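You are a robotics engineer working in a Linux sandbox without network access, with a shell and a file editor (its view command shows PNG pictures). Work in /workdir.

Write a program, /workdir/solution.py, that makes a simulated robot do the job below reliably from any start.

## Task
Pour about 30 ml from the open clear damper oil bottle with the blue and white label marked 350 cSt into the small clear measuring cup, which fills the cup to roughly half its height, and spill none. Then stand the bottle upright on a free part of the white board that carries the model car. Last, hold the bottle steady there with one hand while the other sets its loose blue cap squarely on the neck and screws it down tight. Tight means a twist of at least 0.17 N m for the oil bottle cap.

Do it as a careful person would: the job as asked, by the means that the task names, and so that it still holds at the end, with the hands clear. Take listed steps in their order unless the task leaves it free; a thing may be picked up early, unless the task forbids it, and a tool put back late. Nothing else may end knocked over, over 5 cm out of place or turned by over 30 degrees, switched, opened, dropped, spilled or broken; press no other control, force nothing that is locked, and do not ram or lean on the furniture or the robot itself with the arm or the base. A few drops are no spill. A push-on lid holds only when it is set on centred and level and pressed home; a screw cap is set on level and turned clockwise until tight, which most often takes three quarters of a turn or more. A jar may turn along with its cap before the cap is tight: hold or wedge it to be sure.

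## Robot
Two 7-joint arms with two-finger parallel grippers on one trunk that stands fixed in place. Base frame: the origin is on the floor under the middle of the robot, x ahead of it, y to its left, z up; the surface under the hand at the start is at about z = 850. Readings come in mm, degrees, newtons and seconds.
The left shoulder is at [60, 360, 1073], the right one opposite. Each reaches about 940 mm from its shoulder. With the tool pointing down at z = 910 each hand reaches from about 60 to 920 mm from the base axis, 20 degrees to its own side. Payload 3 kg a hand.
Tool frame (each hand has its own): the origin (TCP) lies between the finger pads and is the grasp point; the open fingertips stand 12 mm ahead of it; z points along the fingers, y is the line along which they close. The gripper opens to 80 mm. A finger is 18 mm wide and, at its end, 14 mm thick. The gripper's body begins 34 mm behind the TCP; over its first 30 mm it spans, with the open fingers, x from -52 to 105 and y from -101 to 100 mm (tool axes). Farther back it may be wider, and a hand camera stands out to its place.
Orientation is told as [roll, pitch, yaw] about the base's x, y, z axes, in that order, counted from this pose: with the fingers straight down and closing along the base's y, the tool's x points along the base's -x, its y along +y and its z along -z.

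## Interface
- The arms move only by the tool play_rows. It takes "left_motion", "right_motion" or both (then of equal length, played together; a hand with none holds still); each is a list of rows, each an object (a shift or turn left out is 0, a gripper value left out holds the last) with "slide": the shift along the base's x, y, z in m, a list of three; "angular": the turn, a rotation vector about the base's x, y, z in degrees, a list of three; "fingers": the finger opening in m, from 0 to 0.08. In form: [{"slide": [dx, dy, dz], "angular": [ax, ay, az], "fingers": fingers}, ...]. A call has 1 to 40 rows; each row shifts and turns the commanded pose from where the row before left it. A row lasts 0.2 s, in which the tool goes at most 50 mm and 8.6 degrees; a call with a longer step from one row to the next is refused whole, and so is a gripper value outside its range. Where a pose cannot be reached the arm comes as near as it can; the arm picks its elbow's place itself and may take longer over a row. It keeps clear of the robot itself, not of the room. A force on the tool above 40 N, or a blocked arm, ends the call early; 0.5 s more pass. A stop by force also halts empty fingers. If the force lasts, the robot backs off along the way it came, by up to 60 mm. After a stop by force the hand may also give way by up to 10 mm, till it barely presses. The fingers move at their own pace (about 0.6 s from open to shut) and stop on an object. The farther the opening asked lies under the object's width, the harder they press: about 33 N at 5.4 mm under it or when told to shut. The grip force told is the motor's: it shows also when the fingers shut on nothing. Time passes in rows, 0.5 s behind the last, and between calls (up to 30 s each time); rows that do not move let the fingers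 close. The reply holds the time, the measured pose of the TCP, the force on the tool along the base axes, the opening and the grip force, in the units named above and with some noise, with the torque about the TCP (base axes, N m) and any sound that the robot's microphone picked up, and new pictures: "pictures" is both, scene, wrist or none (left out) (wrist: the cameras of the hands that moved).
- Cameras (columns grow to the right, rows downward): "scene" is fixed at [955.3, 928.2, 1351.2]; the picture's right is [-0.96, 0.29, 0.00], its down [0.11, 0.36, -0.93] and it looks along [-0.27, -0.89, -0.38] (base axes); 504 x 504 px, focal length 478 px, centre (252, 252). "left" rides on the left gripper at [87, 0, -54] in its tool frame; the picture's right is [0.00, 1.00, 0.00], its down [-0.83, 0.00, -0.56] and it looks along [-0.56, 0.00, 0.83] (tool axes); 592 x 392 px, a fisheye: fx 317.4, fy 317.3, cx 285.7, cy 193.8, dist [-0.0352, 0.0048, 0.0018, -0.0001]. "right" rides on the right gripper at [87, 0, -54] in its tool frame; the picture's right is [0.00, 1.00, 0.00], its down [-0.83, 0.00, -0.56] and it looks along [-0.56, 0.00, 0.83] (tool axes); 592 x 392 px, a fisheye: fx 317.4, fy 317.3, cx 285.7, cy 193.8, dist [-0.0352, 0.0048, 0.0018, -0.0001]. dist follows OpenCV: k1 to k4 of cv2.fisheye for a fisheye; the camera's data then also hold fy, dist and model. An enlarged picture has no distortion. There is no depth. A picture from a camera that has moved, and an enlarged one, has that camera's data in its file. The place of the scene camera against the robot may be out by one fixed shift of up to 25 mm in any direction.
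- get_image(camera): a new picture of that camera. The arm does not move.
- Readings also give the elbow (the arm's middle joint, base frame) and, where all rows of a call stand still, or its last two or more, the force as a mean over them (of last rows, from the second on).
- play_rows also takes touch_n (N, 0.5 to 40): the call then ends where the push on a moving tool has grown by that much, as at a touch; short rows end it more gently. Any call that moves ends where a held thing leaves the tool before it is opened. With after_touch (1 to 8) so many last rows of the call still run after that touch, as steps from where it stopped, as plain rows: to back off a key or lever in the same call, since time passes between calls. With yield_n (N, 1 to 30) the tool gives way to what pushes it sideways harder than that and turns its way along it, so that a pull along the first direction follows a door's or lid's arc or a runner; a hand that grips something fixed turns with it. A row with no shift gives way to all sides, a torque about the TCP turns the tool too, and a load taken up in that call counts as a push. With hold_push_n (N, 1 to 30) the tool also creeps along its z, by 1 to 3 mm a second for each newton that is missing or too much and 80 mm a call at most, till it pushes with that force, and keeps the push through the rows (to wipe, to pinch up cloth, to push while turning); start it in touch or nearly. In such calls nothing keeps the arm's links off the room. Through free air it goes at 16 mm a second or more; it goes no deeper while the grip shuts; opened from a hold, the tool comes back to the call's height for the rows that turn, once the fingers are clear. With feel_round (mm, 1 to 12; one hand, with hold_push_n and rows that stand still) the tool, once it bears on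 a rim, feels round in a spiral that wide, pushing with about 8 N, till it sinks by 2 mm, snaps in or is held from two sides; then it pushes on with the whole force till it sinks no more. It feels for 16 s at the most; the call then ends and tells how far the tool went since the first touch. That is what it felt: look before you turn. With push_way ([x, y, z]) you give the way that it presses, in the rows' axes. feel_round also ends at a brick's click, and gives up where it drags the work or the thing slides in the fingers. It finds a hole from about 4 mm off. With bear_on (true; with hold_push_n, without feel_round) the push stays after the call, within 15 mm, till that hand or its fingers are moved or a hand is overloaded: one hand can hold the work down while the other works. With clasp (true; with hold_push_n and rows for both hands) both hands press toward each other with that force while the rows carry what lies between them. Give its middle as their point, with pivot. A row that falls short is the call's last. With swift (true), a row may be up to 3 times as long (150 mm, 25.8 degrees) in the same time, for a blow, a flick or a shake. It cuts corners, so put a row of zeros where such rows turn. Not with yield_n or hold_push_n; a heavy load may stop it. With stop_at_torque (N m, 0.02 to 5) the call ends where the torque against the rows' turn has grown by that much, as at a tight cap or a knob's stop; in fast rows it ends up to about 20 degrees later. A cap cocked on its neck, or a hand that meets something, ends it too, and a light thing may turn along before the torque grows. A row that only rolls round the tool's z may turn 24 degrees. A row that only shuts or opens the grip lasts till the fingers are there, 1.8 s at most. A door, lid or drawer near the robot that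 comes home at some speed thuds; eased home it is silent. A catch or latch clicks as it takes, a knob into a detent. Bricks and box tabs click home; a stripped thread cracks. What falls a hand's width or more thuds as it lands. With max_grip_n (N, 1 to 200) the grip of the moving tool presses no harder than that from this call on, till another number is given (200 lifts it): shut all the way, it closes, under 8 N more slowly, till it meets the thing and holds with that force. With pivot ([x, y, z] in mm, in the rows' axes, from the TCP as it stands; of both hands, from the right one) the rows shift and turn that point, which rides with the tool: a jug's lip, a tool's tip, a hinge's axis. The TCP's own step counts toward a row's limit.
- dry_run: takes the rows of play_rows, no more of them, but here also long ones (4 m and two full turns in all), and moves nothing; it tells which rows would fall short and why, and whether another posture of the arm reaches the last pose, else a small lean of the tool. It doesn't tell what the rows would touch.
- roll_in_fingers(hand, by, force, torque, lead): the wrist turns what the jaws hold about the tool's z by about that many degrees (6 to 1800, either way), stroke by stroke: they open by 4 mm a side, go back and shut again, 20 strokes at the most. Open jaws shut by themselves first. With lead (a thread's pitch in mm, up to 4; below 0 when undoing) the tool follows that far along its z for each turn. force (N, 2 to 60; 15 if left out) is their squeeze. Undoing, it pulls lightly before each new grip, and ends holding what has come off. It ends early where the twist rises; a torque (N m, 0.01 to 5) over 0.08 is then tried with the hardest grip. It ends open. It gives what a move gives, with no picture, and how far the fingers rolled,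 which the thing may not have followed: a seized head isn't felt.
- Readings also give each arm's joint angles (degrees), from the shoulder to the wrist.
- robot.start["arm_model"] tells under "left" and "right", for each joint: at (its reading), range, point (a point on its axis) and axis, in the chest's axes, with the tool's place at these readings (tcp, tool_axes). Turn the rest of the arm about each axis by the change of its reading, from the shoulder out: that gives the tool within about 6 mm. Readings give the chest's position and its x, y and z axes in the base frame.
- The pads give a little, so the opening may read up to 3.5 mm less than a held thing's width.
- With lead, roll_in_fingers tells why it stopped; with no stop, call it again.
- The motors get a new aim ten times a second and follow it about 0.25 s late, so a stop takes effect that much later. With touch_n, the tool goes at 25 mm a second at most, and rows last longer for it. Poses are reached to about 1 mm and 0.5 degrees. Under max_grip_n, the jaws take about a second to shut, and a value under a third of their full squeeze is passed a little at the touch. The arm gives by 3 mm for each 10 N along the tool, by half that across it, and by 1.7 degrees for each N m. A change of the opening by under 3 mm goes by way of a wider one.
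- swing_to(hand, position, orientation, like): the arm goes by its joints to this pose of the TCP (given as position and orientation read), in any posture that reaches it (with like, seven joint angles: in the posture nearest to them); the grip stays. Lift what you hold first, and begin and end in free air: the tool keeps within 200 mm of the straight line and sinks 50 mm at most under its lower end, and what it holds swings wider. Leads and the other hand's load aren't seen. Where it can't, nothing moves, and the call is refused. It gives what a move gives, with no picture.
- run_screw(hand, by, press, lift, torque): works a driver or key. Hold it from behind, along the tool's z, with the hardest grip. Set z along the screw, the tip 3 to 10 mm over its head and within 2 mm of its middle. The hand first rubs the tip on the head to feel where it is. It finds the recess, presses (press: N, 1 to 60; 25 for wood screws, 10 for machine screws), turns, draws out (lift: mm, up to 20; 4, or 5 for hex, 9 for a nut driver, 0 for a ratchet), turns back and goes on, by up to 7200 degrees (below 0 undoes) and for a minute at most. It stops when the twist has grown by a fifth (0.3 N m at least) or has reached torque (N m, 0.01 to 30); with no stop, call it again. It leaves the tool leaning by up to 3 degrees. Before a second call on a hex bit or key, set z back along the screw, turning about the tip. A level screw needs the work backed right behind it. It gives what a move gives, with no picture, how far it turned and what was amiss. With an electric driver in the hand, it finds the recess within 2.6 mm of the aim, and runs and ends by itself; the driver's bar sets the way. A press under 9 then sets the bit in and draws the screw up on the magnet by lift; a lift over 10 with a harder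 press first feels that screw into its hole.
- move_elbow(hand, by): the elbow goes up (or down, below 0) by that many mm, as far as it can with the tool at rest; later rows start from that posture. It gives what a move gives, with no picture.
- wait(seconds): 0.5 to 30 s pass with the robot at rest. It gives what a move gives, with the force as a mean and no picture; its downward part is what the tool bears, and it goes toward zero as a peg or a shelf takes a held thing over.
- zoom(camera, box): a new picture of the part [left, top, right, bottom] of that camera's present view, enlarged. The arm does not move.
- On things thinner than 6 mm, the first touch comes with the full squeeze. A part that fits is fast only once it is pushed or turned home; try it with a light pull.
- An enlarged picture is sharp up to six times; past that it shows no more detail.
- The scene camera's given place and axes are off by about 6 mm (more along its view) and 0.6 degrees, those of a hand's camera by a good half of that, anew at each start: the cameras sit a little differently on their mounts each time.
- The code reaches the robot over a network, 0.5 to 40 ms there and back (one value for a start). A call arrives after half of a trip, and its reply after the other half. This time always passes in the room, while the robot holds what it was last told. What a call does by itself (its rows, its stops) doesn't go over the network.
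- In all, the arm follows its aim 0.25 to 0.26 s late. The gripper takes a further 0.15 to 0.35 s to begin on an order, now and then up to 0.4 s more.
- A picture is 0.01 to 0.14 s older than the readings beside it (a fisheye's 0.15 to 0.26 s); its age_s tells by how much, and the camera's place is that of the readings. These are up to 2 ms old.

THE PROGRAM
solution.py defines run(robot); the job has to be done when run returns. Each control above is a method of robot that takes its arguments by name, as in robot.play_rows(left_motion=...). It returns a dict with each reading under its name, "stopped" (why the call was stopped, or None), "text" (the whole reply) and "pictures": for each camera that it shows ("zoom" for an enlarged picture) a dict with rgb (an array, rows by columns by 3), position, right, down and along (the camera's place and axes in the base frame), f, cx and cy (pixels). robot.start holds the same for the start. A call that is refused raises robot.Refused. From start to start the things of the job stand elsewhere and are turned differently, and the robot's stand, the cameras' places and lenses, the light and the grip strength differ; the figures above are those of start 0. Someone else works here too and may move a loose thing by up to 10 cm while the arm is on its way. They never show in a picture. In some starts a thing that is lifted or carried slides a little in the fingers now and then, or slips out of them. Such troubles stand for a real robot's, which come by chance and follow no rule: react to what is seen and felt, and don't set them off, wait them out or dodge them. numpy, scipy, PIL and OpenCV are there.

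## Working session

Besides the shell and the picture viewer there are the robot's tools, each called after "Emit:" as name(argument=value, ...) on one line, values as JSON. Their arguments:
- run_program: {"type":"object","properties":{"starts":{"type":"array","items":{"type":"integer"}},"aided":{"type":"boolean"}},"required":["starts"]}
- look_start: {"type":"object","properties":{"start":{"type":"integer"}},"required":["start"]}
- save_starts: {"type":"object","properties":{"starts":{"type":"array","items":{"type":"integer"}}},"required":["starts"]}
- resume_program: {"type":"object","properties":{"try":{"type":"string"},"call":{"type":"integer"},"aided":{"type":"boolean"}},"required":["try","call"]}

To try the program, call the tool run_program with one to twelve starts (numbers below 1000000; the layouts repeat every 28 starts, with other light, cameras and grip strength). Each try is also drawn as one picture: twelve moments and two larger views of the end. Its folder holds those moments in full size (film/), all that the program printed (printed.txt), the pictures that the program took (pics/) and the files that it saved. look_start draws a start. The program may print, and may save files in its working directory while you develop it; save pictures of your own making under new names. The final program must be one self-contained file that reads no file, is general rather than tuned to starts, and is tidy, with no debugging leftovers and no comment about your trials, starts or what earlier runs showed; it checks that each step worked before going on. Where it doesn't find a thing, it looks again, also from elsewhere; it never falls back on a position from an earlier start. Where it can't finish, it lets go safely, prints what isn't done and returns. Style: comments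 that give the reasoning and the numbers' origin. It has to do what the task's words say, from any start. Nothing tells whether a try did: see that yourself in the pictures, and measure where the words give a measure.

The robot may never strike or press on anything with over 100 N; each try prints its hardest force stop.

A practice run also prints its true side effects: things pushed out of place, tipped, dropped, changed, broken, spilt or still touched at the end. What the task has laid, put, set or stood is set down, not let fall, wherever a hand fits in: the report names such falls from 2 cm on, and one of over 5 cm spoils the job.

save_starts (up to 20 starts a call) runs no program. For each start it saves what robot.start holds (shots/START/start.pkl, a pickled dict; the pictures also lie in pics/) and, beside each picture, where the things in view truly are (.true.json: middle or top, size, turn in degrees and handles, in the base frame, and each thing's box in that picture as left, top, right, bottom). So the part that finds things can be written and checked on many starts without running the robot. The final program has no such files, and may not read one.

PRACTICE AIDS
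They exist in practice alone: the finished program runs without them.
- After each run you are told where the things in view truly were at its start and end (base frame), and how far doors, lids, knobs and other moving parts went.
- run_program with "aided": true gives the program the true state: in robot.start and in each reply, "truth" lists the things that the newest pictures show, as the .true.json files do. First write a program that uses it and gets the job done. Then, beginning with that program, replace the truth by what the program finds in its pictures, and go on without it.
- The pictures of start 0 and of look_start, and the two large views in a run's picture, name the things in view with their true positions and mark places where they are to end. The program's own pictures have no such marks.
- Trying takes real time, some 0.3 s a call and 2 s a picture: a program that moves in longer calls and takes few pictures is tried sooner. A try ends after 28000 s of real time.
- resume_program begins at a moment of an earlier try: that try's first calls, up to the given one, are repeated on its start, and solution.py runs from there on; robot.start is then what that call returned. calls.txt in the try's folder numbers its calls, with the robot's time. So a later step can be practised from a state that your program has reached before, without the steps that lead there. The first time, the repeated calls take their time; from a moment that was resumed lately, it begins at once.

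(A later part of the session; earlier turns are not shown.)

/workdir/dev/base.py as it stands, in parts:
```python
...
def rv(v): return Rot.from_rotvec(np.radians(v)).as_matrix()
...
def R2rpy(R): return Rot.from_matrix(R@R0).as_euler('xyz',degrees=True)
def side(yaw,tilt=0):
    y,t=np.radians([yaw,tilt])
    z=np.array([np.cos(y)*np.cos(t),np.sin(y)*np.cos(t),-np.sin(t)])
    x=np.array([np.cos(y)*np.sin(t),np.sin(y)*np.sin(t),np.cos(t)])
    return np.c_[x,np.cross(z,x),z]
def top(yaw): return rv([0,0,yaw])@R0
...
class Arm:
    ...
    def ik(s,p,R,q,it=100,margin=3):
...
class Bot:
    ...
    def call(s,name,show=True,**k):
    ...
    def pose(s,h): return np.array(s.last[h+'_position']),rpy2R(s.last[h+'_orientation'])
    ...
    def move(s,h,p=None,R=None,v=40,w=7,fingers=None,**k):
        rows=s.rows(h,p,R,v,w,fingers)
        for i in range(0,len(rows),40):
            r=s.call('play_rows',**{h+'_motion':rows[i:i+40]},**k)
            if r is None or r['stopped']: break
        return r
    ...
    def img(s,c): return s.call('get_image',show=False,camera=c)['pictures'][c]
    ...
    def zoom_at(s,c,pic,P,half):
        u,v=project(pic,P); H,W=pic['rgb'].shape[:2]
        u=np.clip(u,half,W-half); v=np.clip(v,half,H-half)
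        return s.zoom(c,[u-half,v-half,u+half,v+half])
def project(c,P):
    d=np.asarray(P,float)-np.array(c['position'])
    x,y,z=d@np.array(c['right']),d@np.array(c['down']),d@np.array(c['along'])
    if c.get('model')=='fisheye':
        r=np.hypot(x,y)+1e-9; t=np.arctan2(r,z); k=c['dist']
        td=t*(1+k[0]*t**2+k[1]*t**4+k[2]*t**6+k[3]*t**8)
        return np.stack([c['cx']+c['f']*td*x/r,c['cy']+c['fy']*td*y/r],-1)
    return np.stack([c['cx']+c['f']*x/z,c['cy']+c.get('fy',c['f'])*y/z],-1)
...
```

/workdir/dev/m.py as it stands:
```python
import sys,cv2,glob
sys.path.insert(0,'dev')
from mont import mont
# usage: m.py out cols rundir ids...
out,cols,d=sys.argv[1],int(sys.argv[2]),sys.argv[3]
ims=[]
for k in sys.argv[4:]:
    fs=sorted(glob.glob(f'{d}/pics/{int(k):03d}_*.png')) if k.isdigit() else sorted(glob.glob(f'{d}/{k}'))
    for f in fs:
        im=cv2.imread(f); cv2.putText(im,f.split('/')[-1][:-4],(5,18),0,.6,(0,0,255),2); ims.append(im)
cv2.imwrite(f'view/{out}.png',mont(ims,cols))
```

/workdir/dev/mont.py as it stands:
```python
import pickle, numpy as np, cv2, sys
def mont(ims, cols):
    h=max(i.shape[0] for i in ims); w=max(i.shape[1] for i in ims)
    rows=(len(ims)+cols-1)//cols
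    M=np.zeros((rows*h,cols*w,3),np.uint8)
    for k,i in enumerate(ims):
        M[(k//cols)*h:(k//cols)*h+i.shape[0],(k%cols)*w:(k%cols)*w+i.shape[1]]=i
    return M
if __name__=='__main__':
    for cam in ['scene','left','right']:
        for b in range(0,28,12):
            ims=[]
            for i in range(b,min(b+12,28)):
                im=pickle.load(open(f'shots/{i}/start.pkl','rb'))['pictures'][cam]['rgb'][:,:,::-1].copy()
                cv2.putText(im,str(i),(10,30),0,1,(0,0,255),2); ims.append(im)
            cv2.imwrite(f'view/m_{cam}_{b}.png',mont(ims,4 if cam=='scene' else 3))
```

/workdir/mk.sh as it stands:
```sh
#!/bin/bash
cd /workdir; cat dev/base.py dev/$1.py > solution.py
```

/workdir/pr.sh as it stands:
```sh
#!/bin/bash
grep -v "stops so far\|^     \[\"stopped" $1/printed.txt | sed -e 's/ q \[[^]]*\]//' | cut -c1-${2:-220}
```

View /workdir/view/a.png

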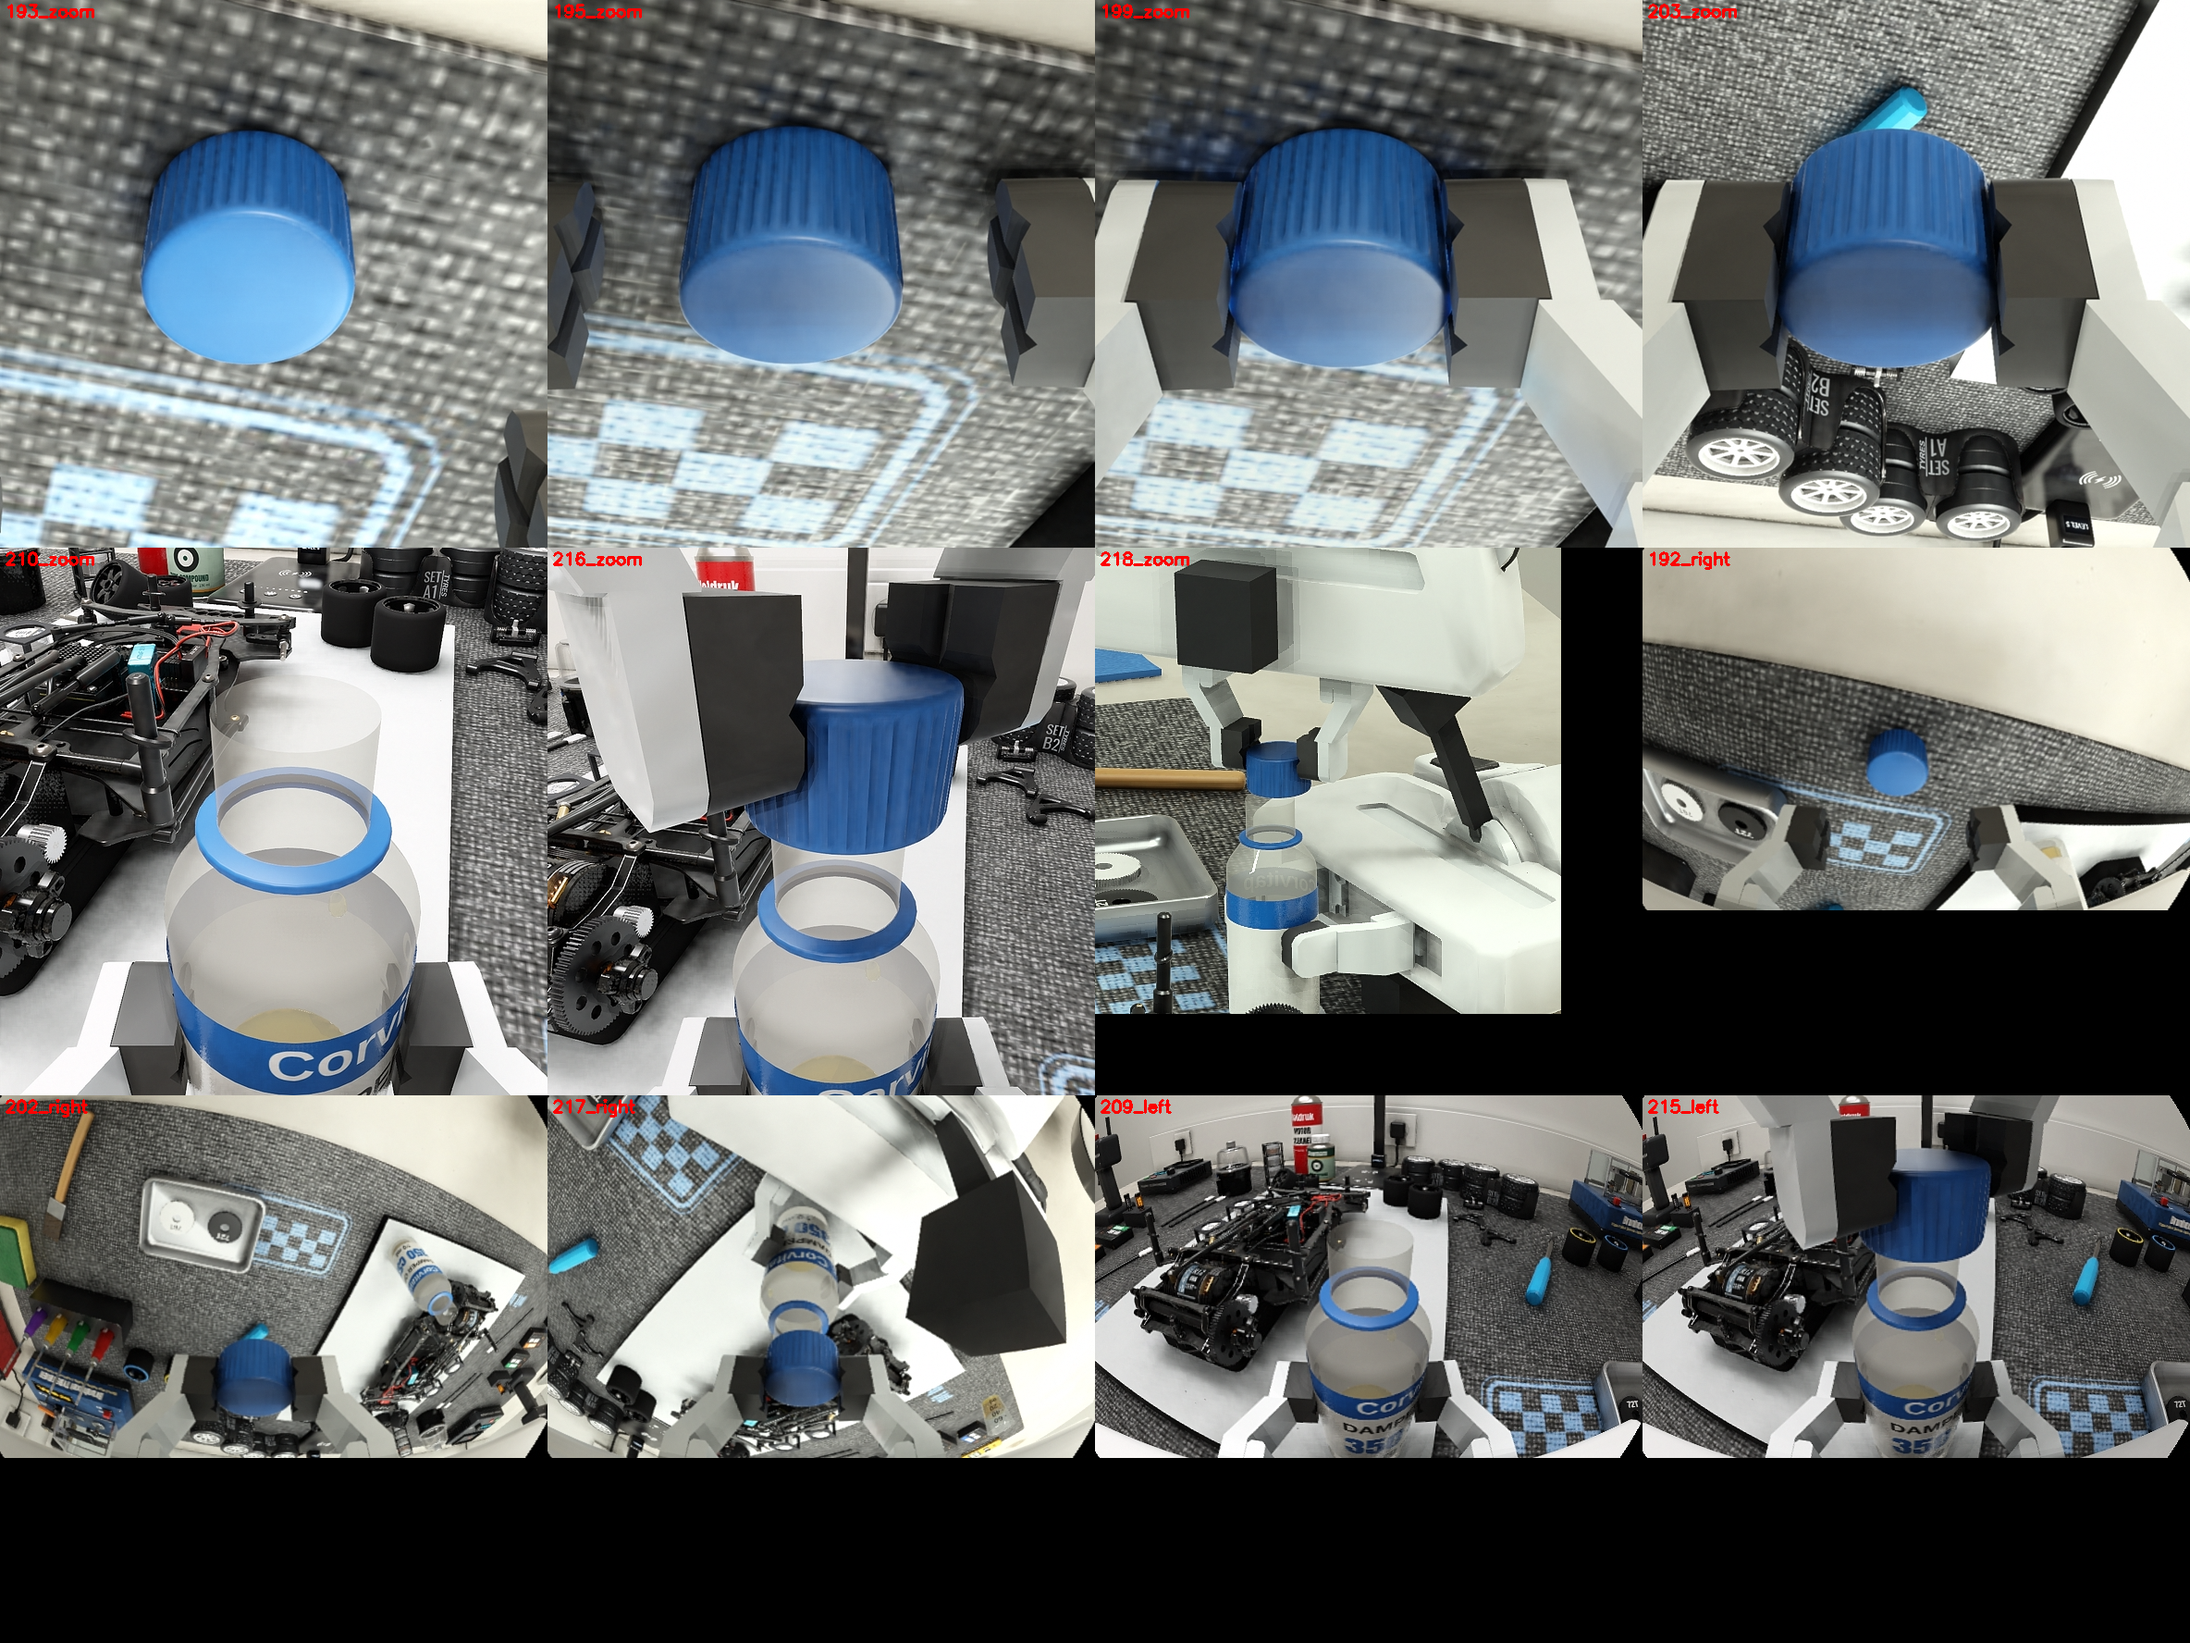

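```bash
cd /workdir; cat > dev/e7.py <<'E'
def run(robot):
    b=Bot(robot); L=Arm(robot.start,'left')
    bot=np.array([539,-17,850.]); cup=np.array([693,359,853.]); cap=np.array([680,-170,853.])
    def shot(h,P,half,tag):
        p=b.img(h); z=b.zoom_at(h,p,P,half); S.append((tag,p,z,b.pose(h)))
    S=[]
    for yaw,off,half in [(0,[0,0,25],100),(0,[0,0,70],70),(0,[-60,0,70],60),(0,[0,0,150],50),(70,[0,0,60],70),(-60,[0,0,60],70),(150,[0,0,60],70)]:
        b.move('right',cap+off,top(yaw)); shot('right',cap+[0,0,8],half,'cap')
    b.move('right',[500,-450,1200],top(0))
    R=side(20); d=R[:,2]
    P=bot-120*d+[0,0,180]
    q,ok=L.ik(P,R,[60,20,0,130,-110,70,-30])
    b.call('swing_to',hand='left',position=P.tolist(),orientation=R2rpy(R).tolist(),like=q.tolist())
    for yaw,back,z,half in [(20,160,70,100),(20,100,65,120),(20,50,65,140),(20,20,65,120),(20,0,65,100),(20,0,75,100),(20,60,130,100),(60,60,70,140)]:
        R=side(yaw); b.move('left',bot-back*R[:,2]+[0,0,z],R,v=25); shot('left',bot+[0,0,65 if back>30 else 90],half,'bottle')
    b.move('left',bot+[-80,-30,200],side(30))
    for yaw,tilt,back,z,half in [(30,0,200,130,60),(30,0,150,70,70),(30,0,70,70,90),(55,0,70,70,90),(30,40,60,100,90),(30,80,50,110,100),(30,80,50,180,70),(30,90,20,100,120)]:
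        R=side(yaw,tilt); b.move('left',cup-back*side(yaw)[:,2]+[0,0,z],R,v=25,w=5); shot('left',cup+[0,0,30],half,'cup')
    pickle.dump(S,open('calib.pkl','wb'))
E
./mk.sh e7
```

```text
(no output)
```

Emit:
run_program(starts=[0], aided=true)

```text
start 0: the program ran to its end; ended at 51 s after 72 calls; force stops 0; side effects: none; picture: runs/010_start0/film.png
truly, at the start (base frame, mm): damper oil bottle middle [539.0, -17.0, 905.0], turned -8.0 degrees; measuring cup middle [693.0, 359.0, 882.0], turned -15.0 degrees; set-up board middle [908.0, 50.0, 860.0], turned -90.0 degrees; oil bottle cap middle [680.0, -170.0, 861.0], turned -90.0 degrees; wheel hub middle [749.0, 4.0, 904.0], turned to 0.0 degrees (shut 0.0, open 360.0); spur gear middle [760.0, -254.0, 859.0], turned -90.0 degrees; rear axle middle [749.0, 42.0, 904.0], turned to 0.0 degrees (shut 0.0, open 360.0); parts tray middle [760.0, -280.0, 863.0], turned -90.0 degrees; spur gear middle [760.0, -304.0, 859.0], turned -90.0 degrees
truly, at the end (base frame, mm): damper oil bottle middle [539.0, -17.0, 905.0], turned -8.0 degrees; measuring cup middle [693.0, 359.0, 882.0], turned -15.0 degrees; set-up board middle [908.0, 50.0, 860.0], turned -90.0 degrees; battery pack middle [750.0, 470.0, 862.0], turned -83.0 degrees; cleaning swab middle [815.0, 302.0, 855.0], turned -22.0 degrees; battery pack middle [818.0, 425.0, 862.0], turned -86.0 degrees; battery pack middle [885.0, 420.0, 862.0], turned -93.0 degrees; oil damper middle [950.0, 396.0, 884.0], turned -90.0 degrees; damper stand middle [950.0, 417.0, 867.0], turned -90.0 degrees; oil damper middle [950.0, 441.0, 884.0], turned -90.0 degrees; gear grease lid middle [892.0, 156.0, 884.0], turned -87.0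 degrees; gear grease jar middle [892.0, 156.0, 877.0], turned -87.0 degrees; jar holder middle [892.0, 156.0, 879.0], turned -108.0 degrees; lap timer reset key middle [758.0, 627.0, 866.0], slid to -0.0 (shut 0.0, open 1.0); rear axle middle [749.0, 42.0, 904.0], turned to 0.0 degrees (shut 0.0, open 360.0); pocket lap timer middle [770.0, 640.0, 859.0], turned -90.0 degrees
truly, parts that move: wheel hub turns from 0 (shut) to 360 (open) degrees: 0 at the start, 0 to 0 on the way, 0 at the end; rear axle turns from 0 (shut) to 360 (open) degrees: 0 at the start, 0 to 0 on the way, 0 at the end; tie rod turns from -15 (shut) to 15 (open) degrees: 0 at the start, 0 to 0 on the way, 0 at the end; pinion gear turns from 0 (shut) to 360 (open) degrees: -0 at the start, -0 to -0 on the way, -0 at the end; tie rod turns from -15 (shut) to 15 (open) degrees: 0 at the start, 0 to 0 on the way, 0 at the end; tie rod turns from -15 (shut) to 15 (open) degrees: -0 at the start, -0 to -0 on the way, -0 at the end; lap timer reset key slides from 0 (shut) to 1 (open) mm: -0 at the start, -0 to -0 on the way, -0 at the end; transmitter steering wheel turns from 0 (shut) to 35 (open) degrees: 0 at the start, 0 to 0 on the way, 0 at the end
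.0 STOP None
33 play_rows left t 29.3 [521.5, -23.5, 913.9] [171.9, 89.8, 11.9] q [59.2, 32.4, -0.5, 120.3, -99.9, 84.8, -26.7] F [-0.6, -0.7, 0.3] T [-0.01, -0.01, -0.03] o 80.1 0.1 STOP None
36 play_rows left t 30.2 [540.1, -18.2, 914.0] [167.8, 89.8, 7.8] q [57.9, 33.0, -1.5, 119.3, -101.6, 83.3, -26.9] F [-0.5, 0.2, 1.0] T [-0.01, -0.02, 0.01] o 80.1 0.0 STOP None
39 play_rows left t 31.0 [540.2, -17.0, 924.3] [172.8, 89.9, 12.8] q [57.9, 31.5, -1.5, 120.0, -101.6, 83.0, -27.7] F [0.1, -0.1, -0.3] T [0.04, -0.02, 0.0] o 80.1 0.1 STOP None
42 play_rows left t 32.4 [480.8, -38.8, 980.5] [178.7, 89.9, 18.7] q [61.8, 22.6, 2.0, 124.8, -95.8, 87.4, -32.6] F [-0.3, -0.3, 0.0] T [0.03, 0.01, -0.02] o 80.1 0.0 STOP None
45 play_rows left t 34.3 [508.4, -66.7, 921.6] [-17.3, 89.8, -137.1] q [62.2, 55.6, 1.2, 76.5, -66.8, 114.3, -42.5] F [0.3, 0.3, 0.0] T [0.0, -0.02, 0.03] o 80.1 0.0 STOP None
48 play_rows left t 35.9 [457.0, -44.7, 1049.3] [-162.9, 89.9, 47.0] q [63.8, 18.3, 4.1, 120.0, -85.2, 96.1, -41.4] F [0.2, 0.4, -0.2] T [0.01, 0.03, 0.04] o 80.1 0.0 STOP None
49 play_rows left t 39.0 [520.7, 260.2, 982.6] [149.5, 89.8, -0.5] q [44.1, 2.1, -10.5, 155.0, -114.5, 79.9, -20.5] F [-0.7, -0.5, 0.2] T [0.0, 0.03, 0.05] o 80.1 0.1 STOP None
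52 play_rows left t 40.5 [565.1, 283.3, 924.0] [144.9, 89.8, -5.0] q [43.4, 16.9, -15.7, 147.1, -119.7, 77.8, -11.9] F [-1.4, -0.1, 0.0] T [0.0, -0.02, -0.02] o 80.1 0.0 STOP None
55 play_rows left t 41.9 [632.4, 324.1, 925.0] [159.0, 89.8, 9.1] q [37.3, 22.0, -19.6, 138.2, -127.6, 71.3, -11.7] F [-0.2, -0.4, 0.5] T [0.01, -0.01, 0.02] o 80.1 0.0 STOP None
58 play_rows left t 43.6 [653.8, 300.6, 922.5] [-118.9, 89.9, 116.2] q [38.1, 32.1, -14.1, 120.6, -94.3, 79.4, -27.2] F [0.9, 1.2, -0.2] T [0.02, 0.01, -0.02] o 80.1 0.1 STOP None
61 play_rows left t 46.2 [640.1, 327.2, 953.1] [0.0, 49.8, -150.2] q [22.6, 9.6, -18.9, 131.6, -100.2, 23.3, -53.3] F [-0.5, -0.1, -0.3] T [0.02, 0.0, 0.02] o 80.1 0.0 STOP None
64 play_rows left t 48.4 [649.6, 332.7, 962.5] [0.2, 10.0, -150.3] q [6.3, 11.3, -2.9, 123.6, -7.8, 36.9, -140.8] F [-0.6, 0.0, 0.0] T [0.03, -0.01, 0.03] o 80.1 0.1 STOP None
67 play_rows left t 49.7 [649.9, 332.8, 1032.0] [0.2, 10.0, -150.2] q [6.1, 5.5, -2.4, 120.0, -7.1, 46.3, -141.9] F [0.1, -0.1, -0.5] T [0.0, 0.03, 0.01] o 80.1 0.1 STOP None
70 play_rows left t 51.1 [675.4, 348.0, 951.3] [-0.3, 0.1, -150.2] q [2.6, 19.3, -1.6, 111.1, 0.3, 49.7, -149.2] F [-0.3, 0.2, -0.4] T [0.0, -0.03, -0.03] o 80.1 0.0 STOP None
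```

```bash
cd /workdir; ls runs/010_start0; ./pr.sh runs/010_start0 | grep -v 'STOP None'; python3 dev/m.py a 6 runs/010_start0 'pics/*zoom.png'; python3 -c "
import cv2; i=cv2.imread('view/a.png'); cv2.imwrite('view/a.png',cv2.resize(i,None,fx=.55,fy=.55,interpolation=cv2.INTER_AREA))"
```

```text
calib.pkl
calls.txt
film
film.png
pics
printed.txt
solution.py
     ['right hand out of reach, approached as far as the arm can: row 13 (row 13: joint 7 at its end (1 is at the shoulder); short by 1.0 mm and 7.0 degrees)']
```

View /workdir/view/a.png

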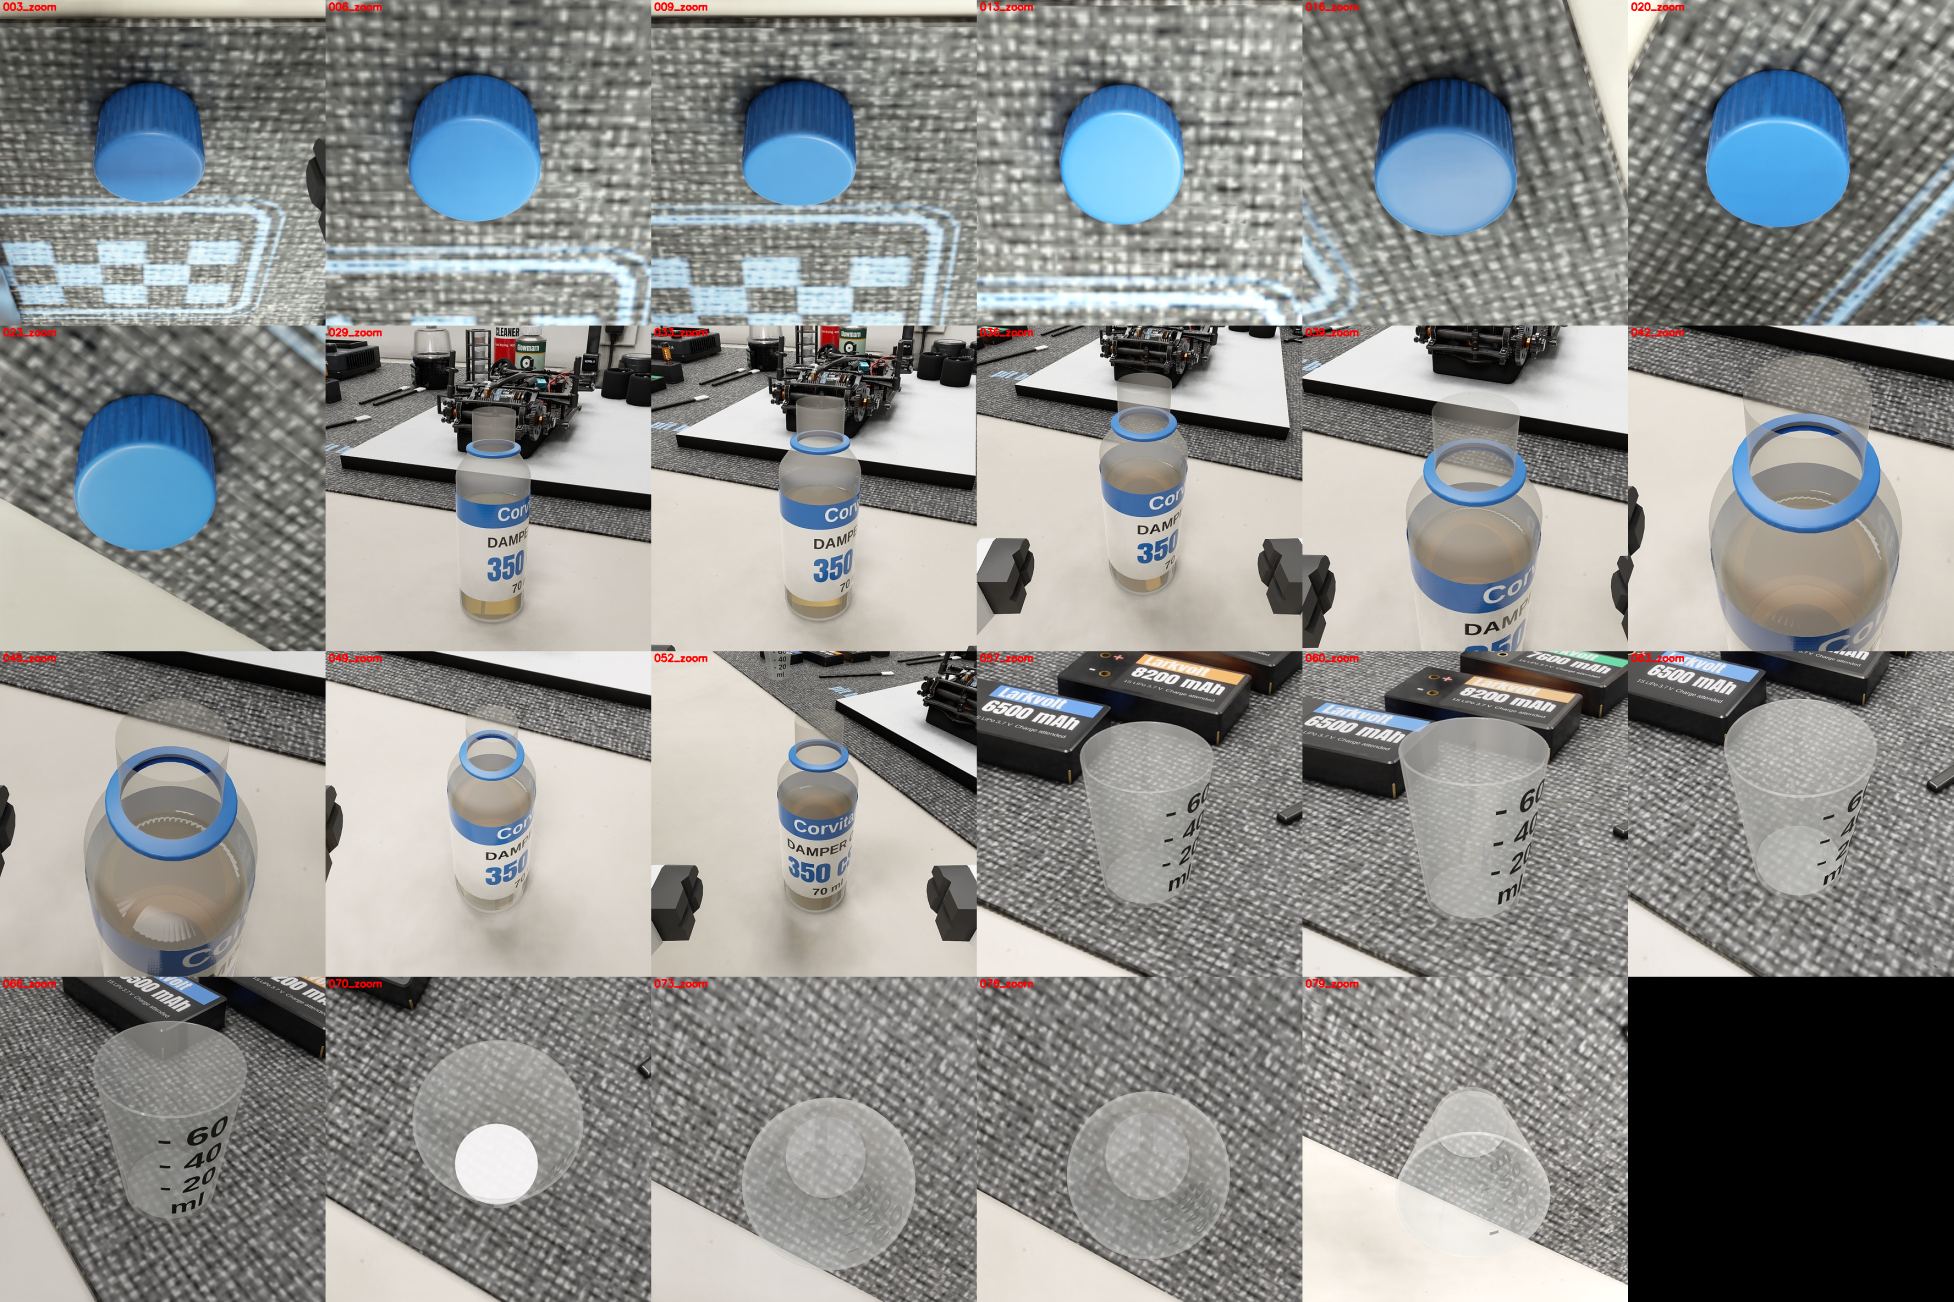

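```bash
cd /workdir; cat > dev/vis.py <<'E'
import numpy as np, cv2, pickle, json
from scipy.spatial.transform import Rotation as Rot
from scipy.optimize import least_squares
from scipy.ndimage import map_coordinates, gaussian_filter1d
import sys; sys.path.insert(0,'dev')
from base import *
from mont import mont
def load(f):
    j=json.load(open(f[:-4]+'.json')); j['rgb']=cv2.imread(f)[:,:,::-1].copy(); return j
ANG=np.linspace(0,2*np.pi,120,endpoint=False)
def circ(z,r): return np.c_[r*np.cos(ANG),r*np.sin(ANG),np.full(len(ANG),z)]
def blue(rgb):
    f=cv2.GaussianBlur(rgb.astype(np.float32),(0,0),1.0)
    return (f[...,2]-f[...,0])/(f[...,2]+f[...,0]+40)
def hull_samples(px,n=100):
    h=cv2.convexHull(px.astype(np.float32),returnPoints=False)[:,0]
    a,b=h,np.roll(h,-1); seg=px[b]-px[a]; L=np.linalg.norm(seg,axis=1); s=np.r_[0,np.cumsum(L)]
    t=(np.arange(n)+.5)*s[-1]/n; k=np.searchsorted(s,t)-1; w=(t-s[k])/L[k]
    nr=np.c_[seg[k,1],-seg[k,0]]/L[k,None]
    p=px[a[k]]*(1-w[:,None])+px[b[k]]*w[:,None]
    nr*=np.sign(np.sum(nr*(p-p.mean(0))))
    return a[k],b[k],w,p,nr
def edges(F,p,nr,W,along=3,sign=1):
    o=np.arange(-W-3,W+3.01,.5); tg=np.c_[-nr[:,1],nr[:,0]]; ts=np.linspace(-along,along,7)
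    q=p[:,None,None]+nr[:,None,None]*o[None,:,None,None]+tg[:,None,None]*ts[None,None,:,None]
    v=map_coordinates(F,[q[...,1],q[...,0]],order=1,mode='nearest').mean(2)
    g=-gaussian_filter1d(v,2,axis=1,order=1)*2
    g=g*sign if sign else np.abs(g)
    g2=g*np.exp(-.5*(o/W)**2)*(np.abs(o)<=W)
    k=np.clip(g2.argmax(1),1,len(o)-2); i=np.arange(len(p))
    a,b,c=g[i,k-1],g[i,k],g[i,k+1]; d=np.clip(.5*(a-c)/np.minimum(a-2*b+c,-1e-9),-1,1)
    return p+nr*(o[k]+.5*d)[:,None],b
def shifted(c,R,x):
    c=dict(c); c['position']=np.array(c['position'])+R@x[:3]; Q=rv(R@x[3:6])
    for k in ('right','down','along'): c[k]=Q@np.array(c[k])
    return c
E
cat > dev/cal.py <<'E'
from vis import *
np.set_printoptions(precision=2,suppress=True)
S=pickle.load(open('runs/010_start0/calib.pkl','rb'))
def fit(tag,shape,x0,feat,Ws,sign=1,sel=None,cam=np.zeros(6),camw=(.3,3)):
    V=[(z,R) for t,p,z,(P,R) in S if t==tag]
    if sel: V=[V[i] for i in sel]
    Fs=[feat(z['rgb']) for z,R in V]; x=np.r_[cam,x0]
    for W in Ws:
        obs=[]
        for (z,R),F in zip(V,Fs):
            for gi,G in enumerate(shape(x[6:])):
                px=project(shifted(z,R,x),G); a,b,w,p,nr=hull_samples(px)
                e,s=edges(F,p,nr,W,sign=sign,along=5); obs.append((z,R,gi,a,b,w,nr,e))
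        def res(x):
            Gs=shape(x[6:]); out=[(x[:3]-cam[:3])*camw[0],(x[3:6]-cam[3:])*camw[1]]
            for z,R,gi,a,b,w,nr,e in obs:
                px=project(shifted(z,R,x),Gs[gi]); out.append(np.sum(nr*(px[a]*(1-w[:,None])+px[b]*w[:,None]-e),1))
            return np.concatenate(out)
        r=least_squares(res,x,loss='cauchy',f_scale=max(W/4,.7)); x=r.x
    print(tag,'cam',x[:6],'shape',x[6:],'med',np.median(np.abs(r.fun)))
    ims=[]
    for z,R in V:
        im=z['rgb'][:,:,::-1].copy()
        for G in shape(x[6:]):
            for u in hull_samples(project(shifted(z,R,x),G))[3]: cv2.circle(im,(int(round(u[0])),int(round(u[1]))),1,(0,0,255),-1)
        ims.append(im)
    cv2.imwrite(f'view/{tag}.png',mont(ims,4)); return x
xc=fit('cap',lambda s:[np.r_[circ(0,s[2]),circ(s[3]-1,s[2]),circ(s[3]-.3,s[2]-.3),circ(s[3],s[2]-1)]+[s[0],s[1],853]],[680,-170,13,16],blue,[40,25,12,6,4,3])
xb=fit('bottle',lambda s:[np.r_[circ(s[3],s[2]),circ(s[3]+s[4],s[2])]+[s[0],s[1],850]],[539,-17,12.7,92,1],blue,[40,25,12,6,4,3])
gray=lambda rgb:cv2.GaussianBlur(rgb.astype(np.float32).mean(2),(0,0),1)
xk=fit('cup',lambda s:[np.r_[circ(0,s[2]),circ(s[4],s[3])]+[s[0],s[1],853]],[693,359,16.5,24,58],gray,[12,8,6,4,3],cam=xb[:6],camw=(3,30))
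E
python3 dev/cal.py
```

```text
cap cam [-0.66  1.09  4.48 -0.64 -1.41 -0.78] shape [ 680.9  -169.48   12.98   15.98] med 1.2965404345169609
bottle cam [1443.47  -13.29    2.19   -0.23    0.18    0.27] shape [ 535.05   -5.72   12.79 1534.4     1.57] med 0.5005715177369667
cup cam [1443.47  -13.33    2.12    1.52    0.41    0.64] shape [697.69 368.34  18.75  18.52  53.94] med 1.379568371660916
```

```bash
cd /workdir; ls; ls dev runs; cat dev/base.py; cat mk.sh pr.sh
```

```text
dev
mk.sh
pics
pr.sh
runs
shots
solution.py
start0
view
dev:
base.py
cal.py
e1.py
e2.py
e3.py
e4.py
e5.py
e6.py
e7.py
kin.py
lsp.py
m.py
mont.py
tab.py
vis.py

runs:
003_start0
004_start0
005_start0
006_start0
007_start0
008_start0
009_start0
010_start0
import numpy as np, cv2, pickle, time, warnings
warnings.simplefilter('ignore')
from scipy.spatial.transform import Rotation as Rot
np.set_printoptions(precision=1,suppress=True,linewidth=200)
R0=np.diag([-1.,1,-1])
def rv(v): return Rot.from_rotvec(np.radians(v)).as_matrix()
def rpy2R(o): return Rot.from_euler('xyz',o,degrees=True).as_matrix()@R0
def R2rpy(R): return Rot.from_matrix(R@R0).as_euler('xyz',degrees=True)
def side(yaw,tilt=0):
    y,t=np.radians([yaw,tilt])
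    z=np.array([np.cos(y)*np.cos(t),np.sin(y)*np.cos(t),-np.sin(t)])
    x=np.array([np.cos(y)*np.sin(t),np.sin(y)*np.sin(t),np.cos(t)])
    return np.c_[x,np.cross(z,x),z]
def top(yaw): return rv([0,0,yaw])@R0
def rod(a,t):
    K=np.array([[0,-a[2],a[1]],[a[2],0,-a[0]],[-a[1],a[0],0]])
    return np.eye(3)+np.sin(t)*K+(1-np.cos(t))*K@K
class Arm:
    def __init__(s,start,hand):
        m=start['arm_model'][hand]; c=np.array(start['chest position'])
        s.q0=np.array(m['at']); s.rng=np.array(m['range'])
        s.P=np.array(m['point'])+c; s.A=np.array(m['axis']); s.A/=np.linalg.norm(s.A,axis=1)[:,None]
        s.tcp=np.array(m['tcp'])+c; s.R=np.array(m['tool_axes']).T
    def fk(s,q):
        R=np.eye(3); t=np.zeros(3); P=[];A=[]
        for i in range(7):
            P.append(R@s.P[i]+t); A.append(R@s.A[i])
            r=rod(s.A[i],np.radians(q[i]-s.q0[i]))
            t=t+R@(s.P[i]-r@s.P[i]); R=R@r
        return R@s.tcp+t,R@s.R,np.array(P),np.array(A)
    def ik(s,p,R,q,it=100,margin=3):
        q=np.array(q,float)
        for k in range(it):
            pp,RR,P,A=s.fk(q)
            e=np.r_[(p-pp)/300,Rot.from_matrix(R@RR.T).as_rotvec()]
            if np.linalg.norm(e)<1e-3: return q,True
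            J=np.r_[np.cross(A,pp-P).T/300,A.T]
            dq=J.T@np.linalg.solve(J@J.T+1e-3*np.eye(6),e)
            dq*=min(1,0.3/np.abs(dq).max())
            q=np.clip(q+np.degrees(dq),s.rng[:,0]+margin,s.rng[:,1]-margin)
        return q,False
class Bot:
    def __init__(s,robot):
        s.r=robot; s.last=dict(robot.start); s.n=0; s.cmd={h:s.pose(h) for h in ('left','right')}
    def call(s,name,show=True,**k):
        try: r=getattr(s.r,name)(**k)
        except s.r.Refused as e:
            print('REFUSED',name,e); return None
        s.n+=1
        if 'left_position' in r: s.last=r
        if name=='play_rows':
            for h in ('left','right'):
                if h+'_motion' in k:
                    p,R=s.cmd[h]
                    for row in k[h+'_motion']:
                        p=p+1000*np.array(row.get('slide',[0,0,0])); R=rv(row.get('angular',[0,0,0]))@R
                    s.cmd[h]=s.pose(h) if (r['stopped'] or 'out of reach' in r['text'] or 'hold_push_n' in k or 'pivot' in k) else (p,R)
        elif name=='swing_to': s.cmd[k['hand']]=(np.array(k['position'],float),rpy2R(k['orientation']))
        elif name=='roll_in_fingers': s.cmd[k['hand']]=s.pose(k['hand'])
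        if show:
            h=k.get('hand') or ('left' if 'left_motion' in k else 'right')
            if 'left_position' in r:
                print(s.n,name,h,'t',r['time_s'],r[h+'_position'],r[h+'_orientation'],'q',r[h+'_joint angles'],'F',r[h+'_ft_force'],'T',r[h+'_torque'],'o',r[h+'_opening'],r[h+'_gripper_force'],'STOP',r.get('stopped'))
                extra=[l for l in r['text'].split('\n') if not l.startswith(('time_s','left_','right_','chest','left joints','right joints'))]
                if extra: print('    ',extra)
            else: print(s.n,name,r.get('text'))
        return r
    def pose(s,h): return np.array(s.last[h+'_position']),rpy2R(s.last[h+'_orientation'])
    def q(s,h): return np.array(s.last[h+'_joint angles'])
    def rows(s,h,p=None,R=None,v=40,w=7,fingers=None):
        p0,Ra=s.cmd[h]
        d=np.zeros(3) if p is None else np.array(p)-p0
        a=np.zeros(3) if R is None else Rot.from_matrix(R@Ra.T).as_rotvec(degrees=True)
        n=int(max(1,np.ceil(np.linalg.norm(d)/v),np.ceil(np.linalg.norm(a)/w)))
        row={'slide':(d/n/1000).tolist(),'angular':(a/n).tolist()}
        if fingers is not None: row['fingers']=fingers/1000
        return [dict(row) for _ in range(n)]
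    def move(s,h,p=None,R=None,v=40,w=7,fingers=None,**k):
        rows=s.rows(h,p,R,v,w,fingers)
        for i in range(0,len(rows),40):
            r=s.call('play_rows',**{h+'_motion':rows[i:i+40]},**k)
            if r is None or r['stopped']: break
        return r
    def dry(s,h,p=None,R=None,**k):
        return s.call('dry_run',**{h+'_motion':s.rows(h,p,R,**k)})
    def grip(s,h,mm,**k):
        return s.call('play_rows',**{h+'_motion':[{'fingers':mm/1000}]},**k)
    def img(s,c): return s.call('get_image',show=False,camera=c)['pictures'][c]
    def zoom(s,c,box): return s.call('zoom',show=False,camera=c,box=[int(round(b)) for b in box])['pictures']['zoom']
    def zoom_at(s,c,pic,P,half):
        u,v=project(pic,P); H,W=pic['rgb'].shape[:2]
        u=np.clip(u,half,W-half); v=np.clip(v,half,H-half)
        return s.zoom(c,[u-half,v-half,u+half,v+half])
def project(c,P):
    d=np.asarray(P,float)-np.array(c['position'])
    x,y,z=d@np.array(c['right']),d@np.array(c['down']),d@np.array(c['along'])
    if c.get('model')=='fisheye':
        r=np.hypot(x,y)+1e-9; t=np.arctan2(r,z); k=c['dist']
        td=t*(1+k[0]*t**2+k[1]*t**4+k[2]*t**6+k[3]*t**8)
        return np.stack([c['cx']+c['f']*td*x/r,c['cy']+c['fy']*td*y/r],-1)
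    return np.stack([c['cx']+c['f']*x/z,c['cy']+c.get('fy',c['f'])*y/z],-1)
def truth(r,name):
    t=r.get('truth') or []
    if isinstance(t,dict): t=t.get('things',t)
    for x in t:
        if x['name']==name: return x
def settle(b,h,p=None,R=None,tol=0.5,n=4):
    if p is None: p=b.cmd[h][0].copy()
    if R is None: R=b.cmd[h][1].copy()
    for i in range(n):
        pm,Rm=b.pose(h); e=p-pm; a=Rot.from_matrix(R@Rm.T).as_rotvec(degrees=True)
        print('   settle',e,a)
        if np.linalg.norm(e)<tol and np.linalg.norm(a)<.3: break
        b.call('play_rows',show=False,**{h+'_motion':[{'slide':(e/2000).tolist(),'angular':(a/2).tolist()}]*2+[{}]})
def lookat(pos,target,up=(0,0,1)):
    """tool pose whose camera is at pos and looks at target, picture upright"""
    al=np.array(target,float)-pos; al/=np.linalg.norm(al)
    ri=np.cross(al,up); ri/=np.linalg.norm(ri); dn=np.cross(al,ri)
    C=np.c_[[0,1,0],[-.8275,0,-.5615],[-.5615,0,.8275]]
    R=np.c_[ri,dn,al]@C.T
    R=Rot.from_matrix(R).as_matrix()
    return np.array(pos)-R@np.array([87,0,-54]),R
def still(b,h,n=2,show=True):
    r=b.call('play_rows',show=False,**{h+'_motion':[{}]*n})
    pm,Rm=b.pose(h); p,R=b.cmd[h]
    if show: print('   still',n,h,p-pm,Rot.from_matrix(R@Rm.T).as_rotvec(degrees=True),r[h+'_ft_force'],r[h+'_torque'])
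def err(b,h,tag=''):
    pm,Rm=b.pose(h); p,R=b.cmd[h]
    print('   err',tag,h,np.round(p-pm,2),Rot.from_matrix(R@Rm.T).as_rotvec(degrees=True))
def wig(b,h,e=0.1,n=1):
    b.call('play_rows',show=False,**{h+'_motion':[{'slide':[0,0,e/1000]},{'slide':[0,0,-e/1000]}]*n}); err(b,h,f'wig{e}x{n}')
#!/bin/bash
cd /workdir; cat dev/base.py dev/$1.py > solution.py
#!/bin/bash
grep -v "stops so far\|^     \[\"stopped" $1/printed.txt | sed -e 's/ q \[[^]]*\]//' | cut -c1-${2:-220}
```

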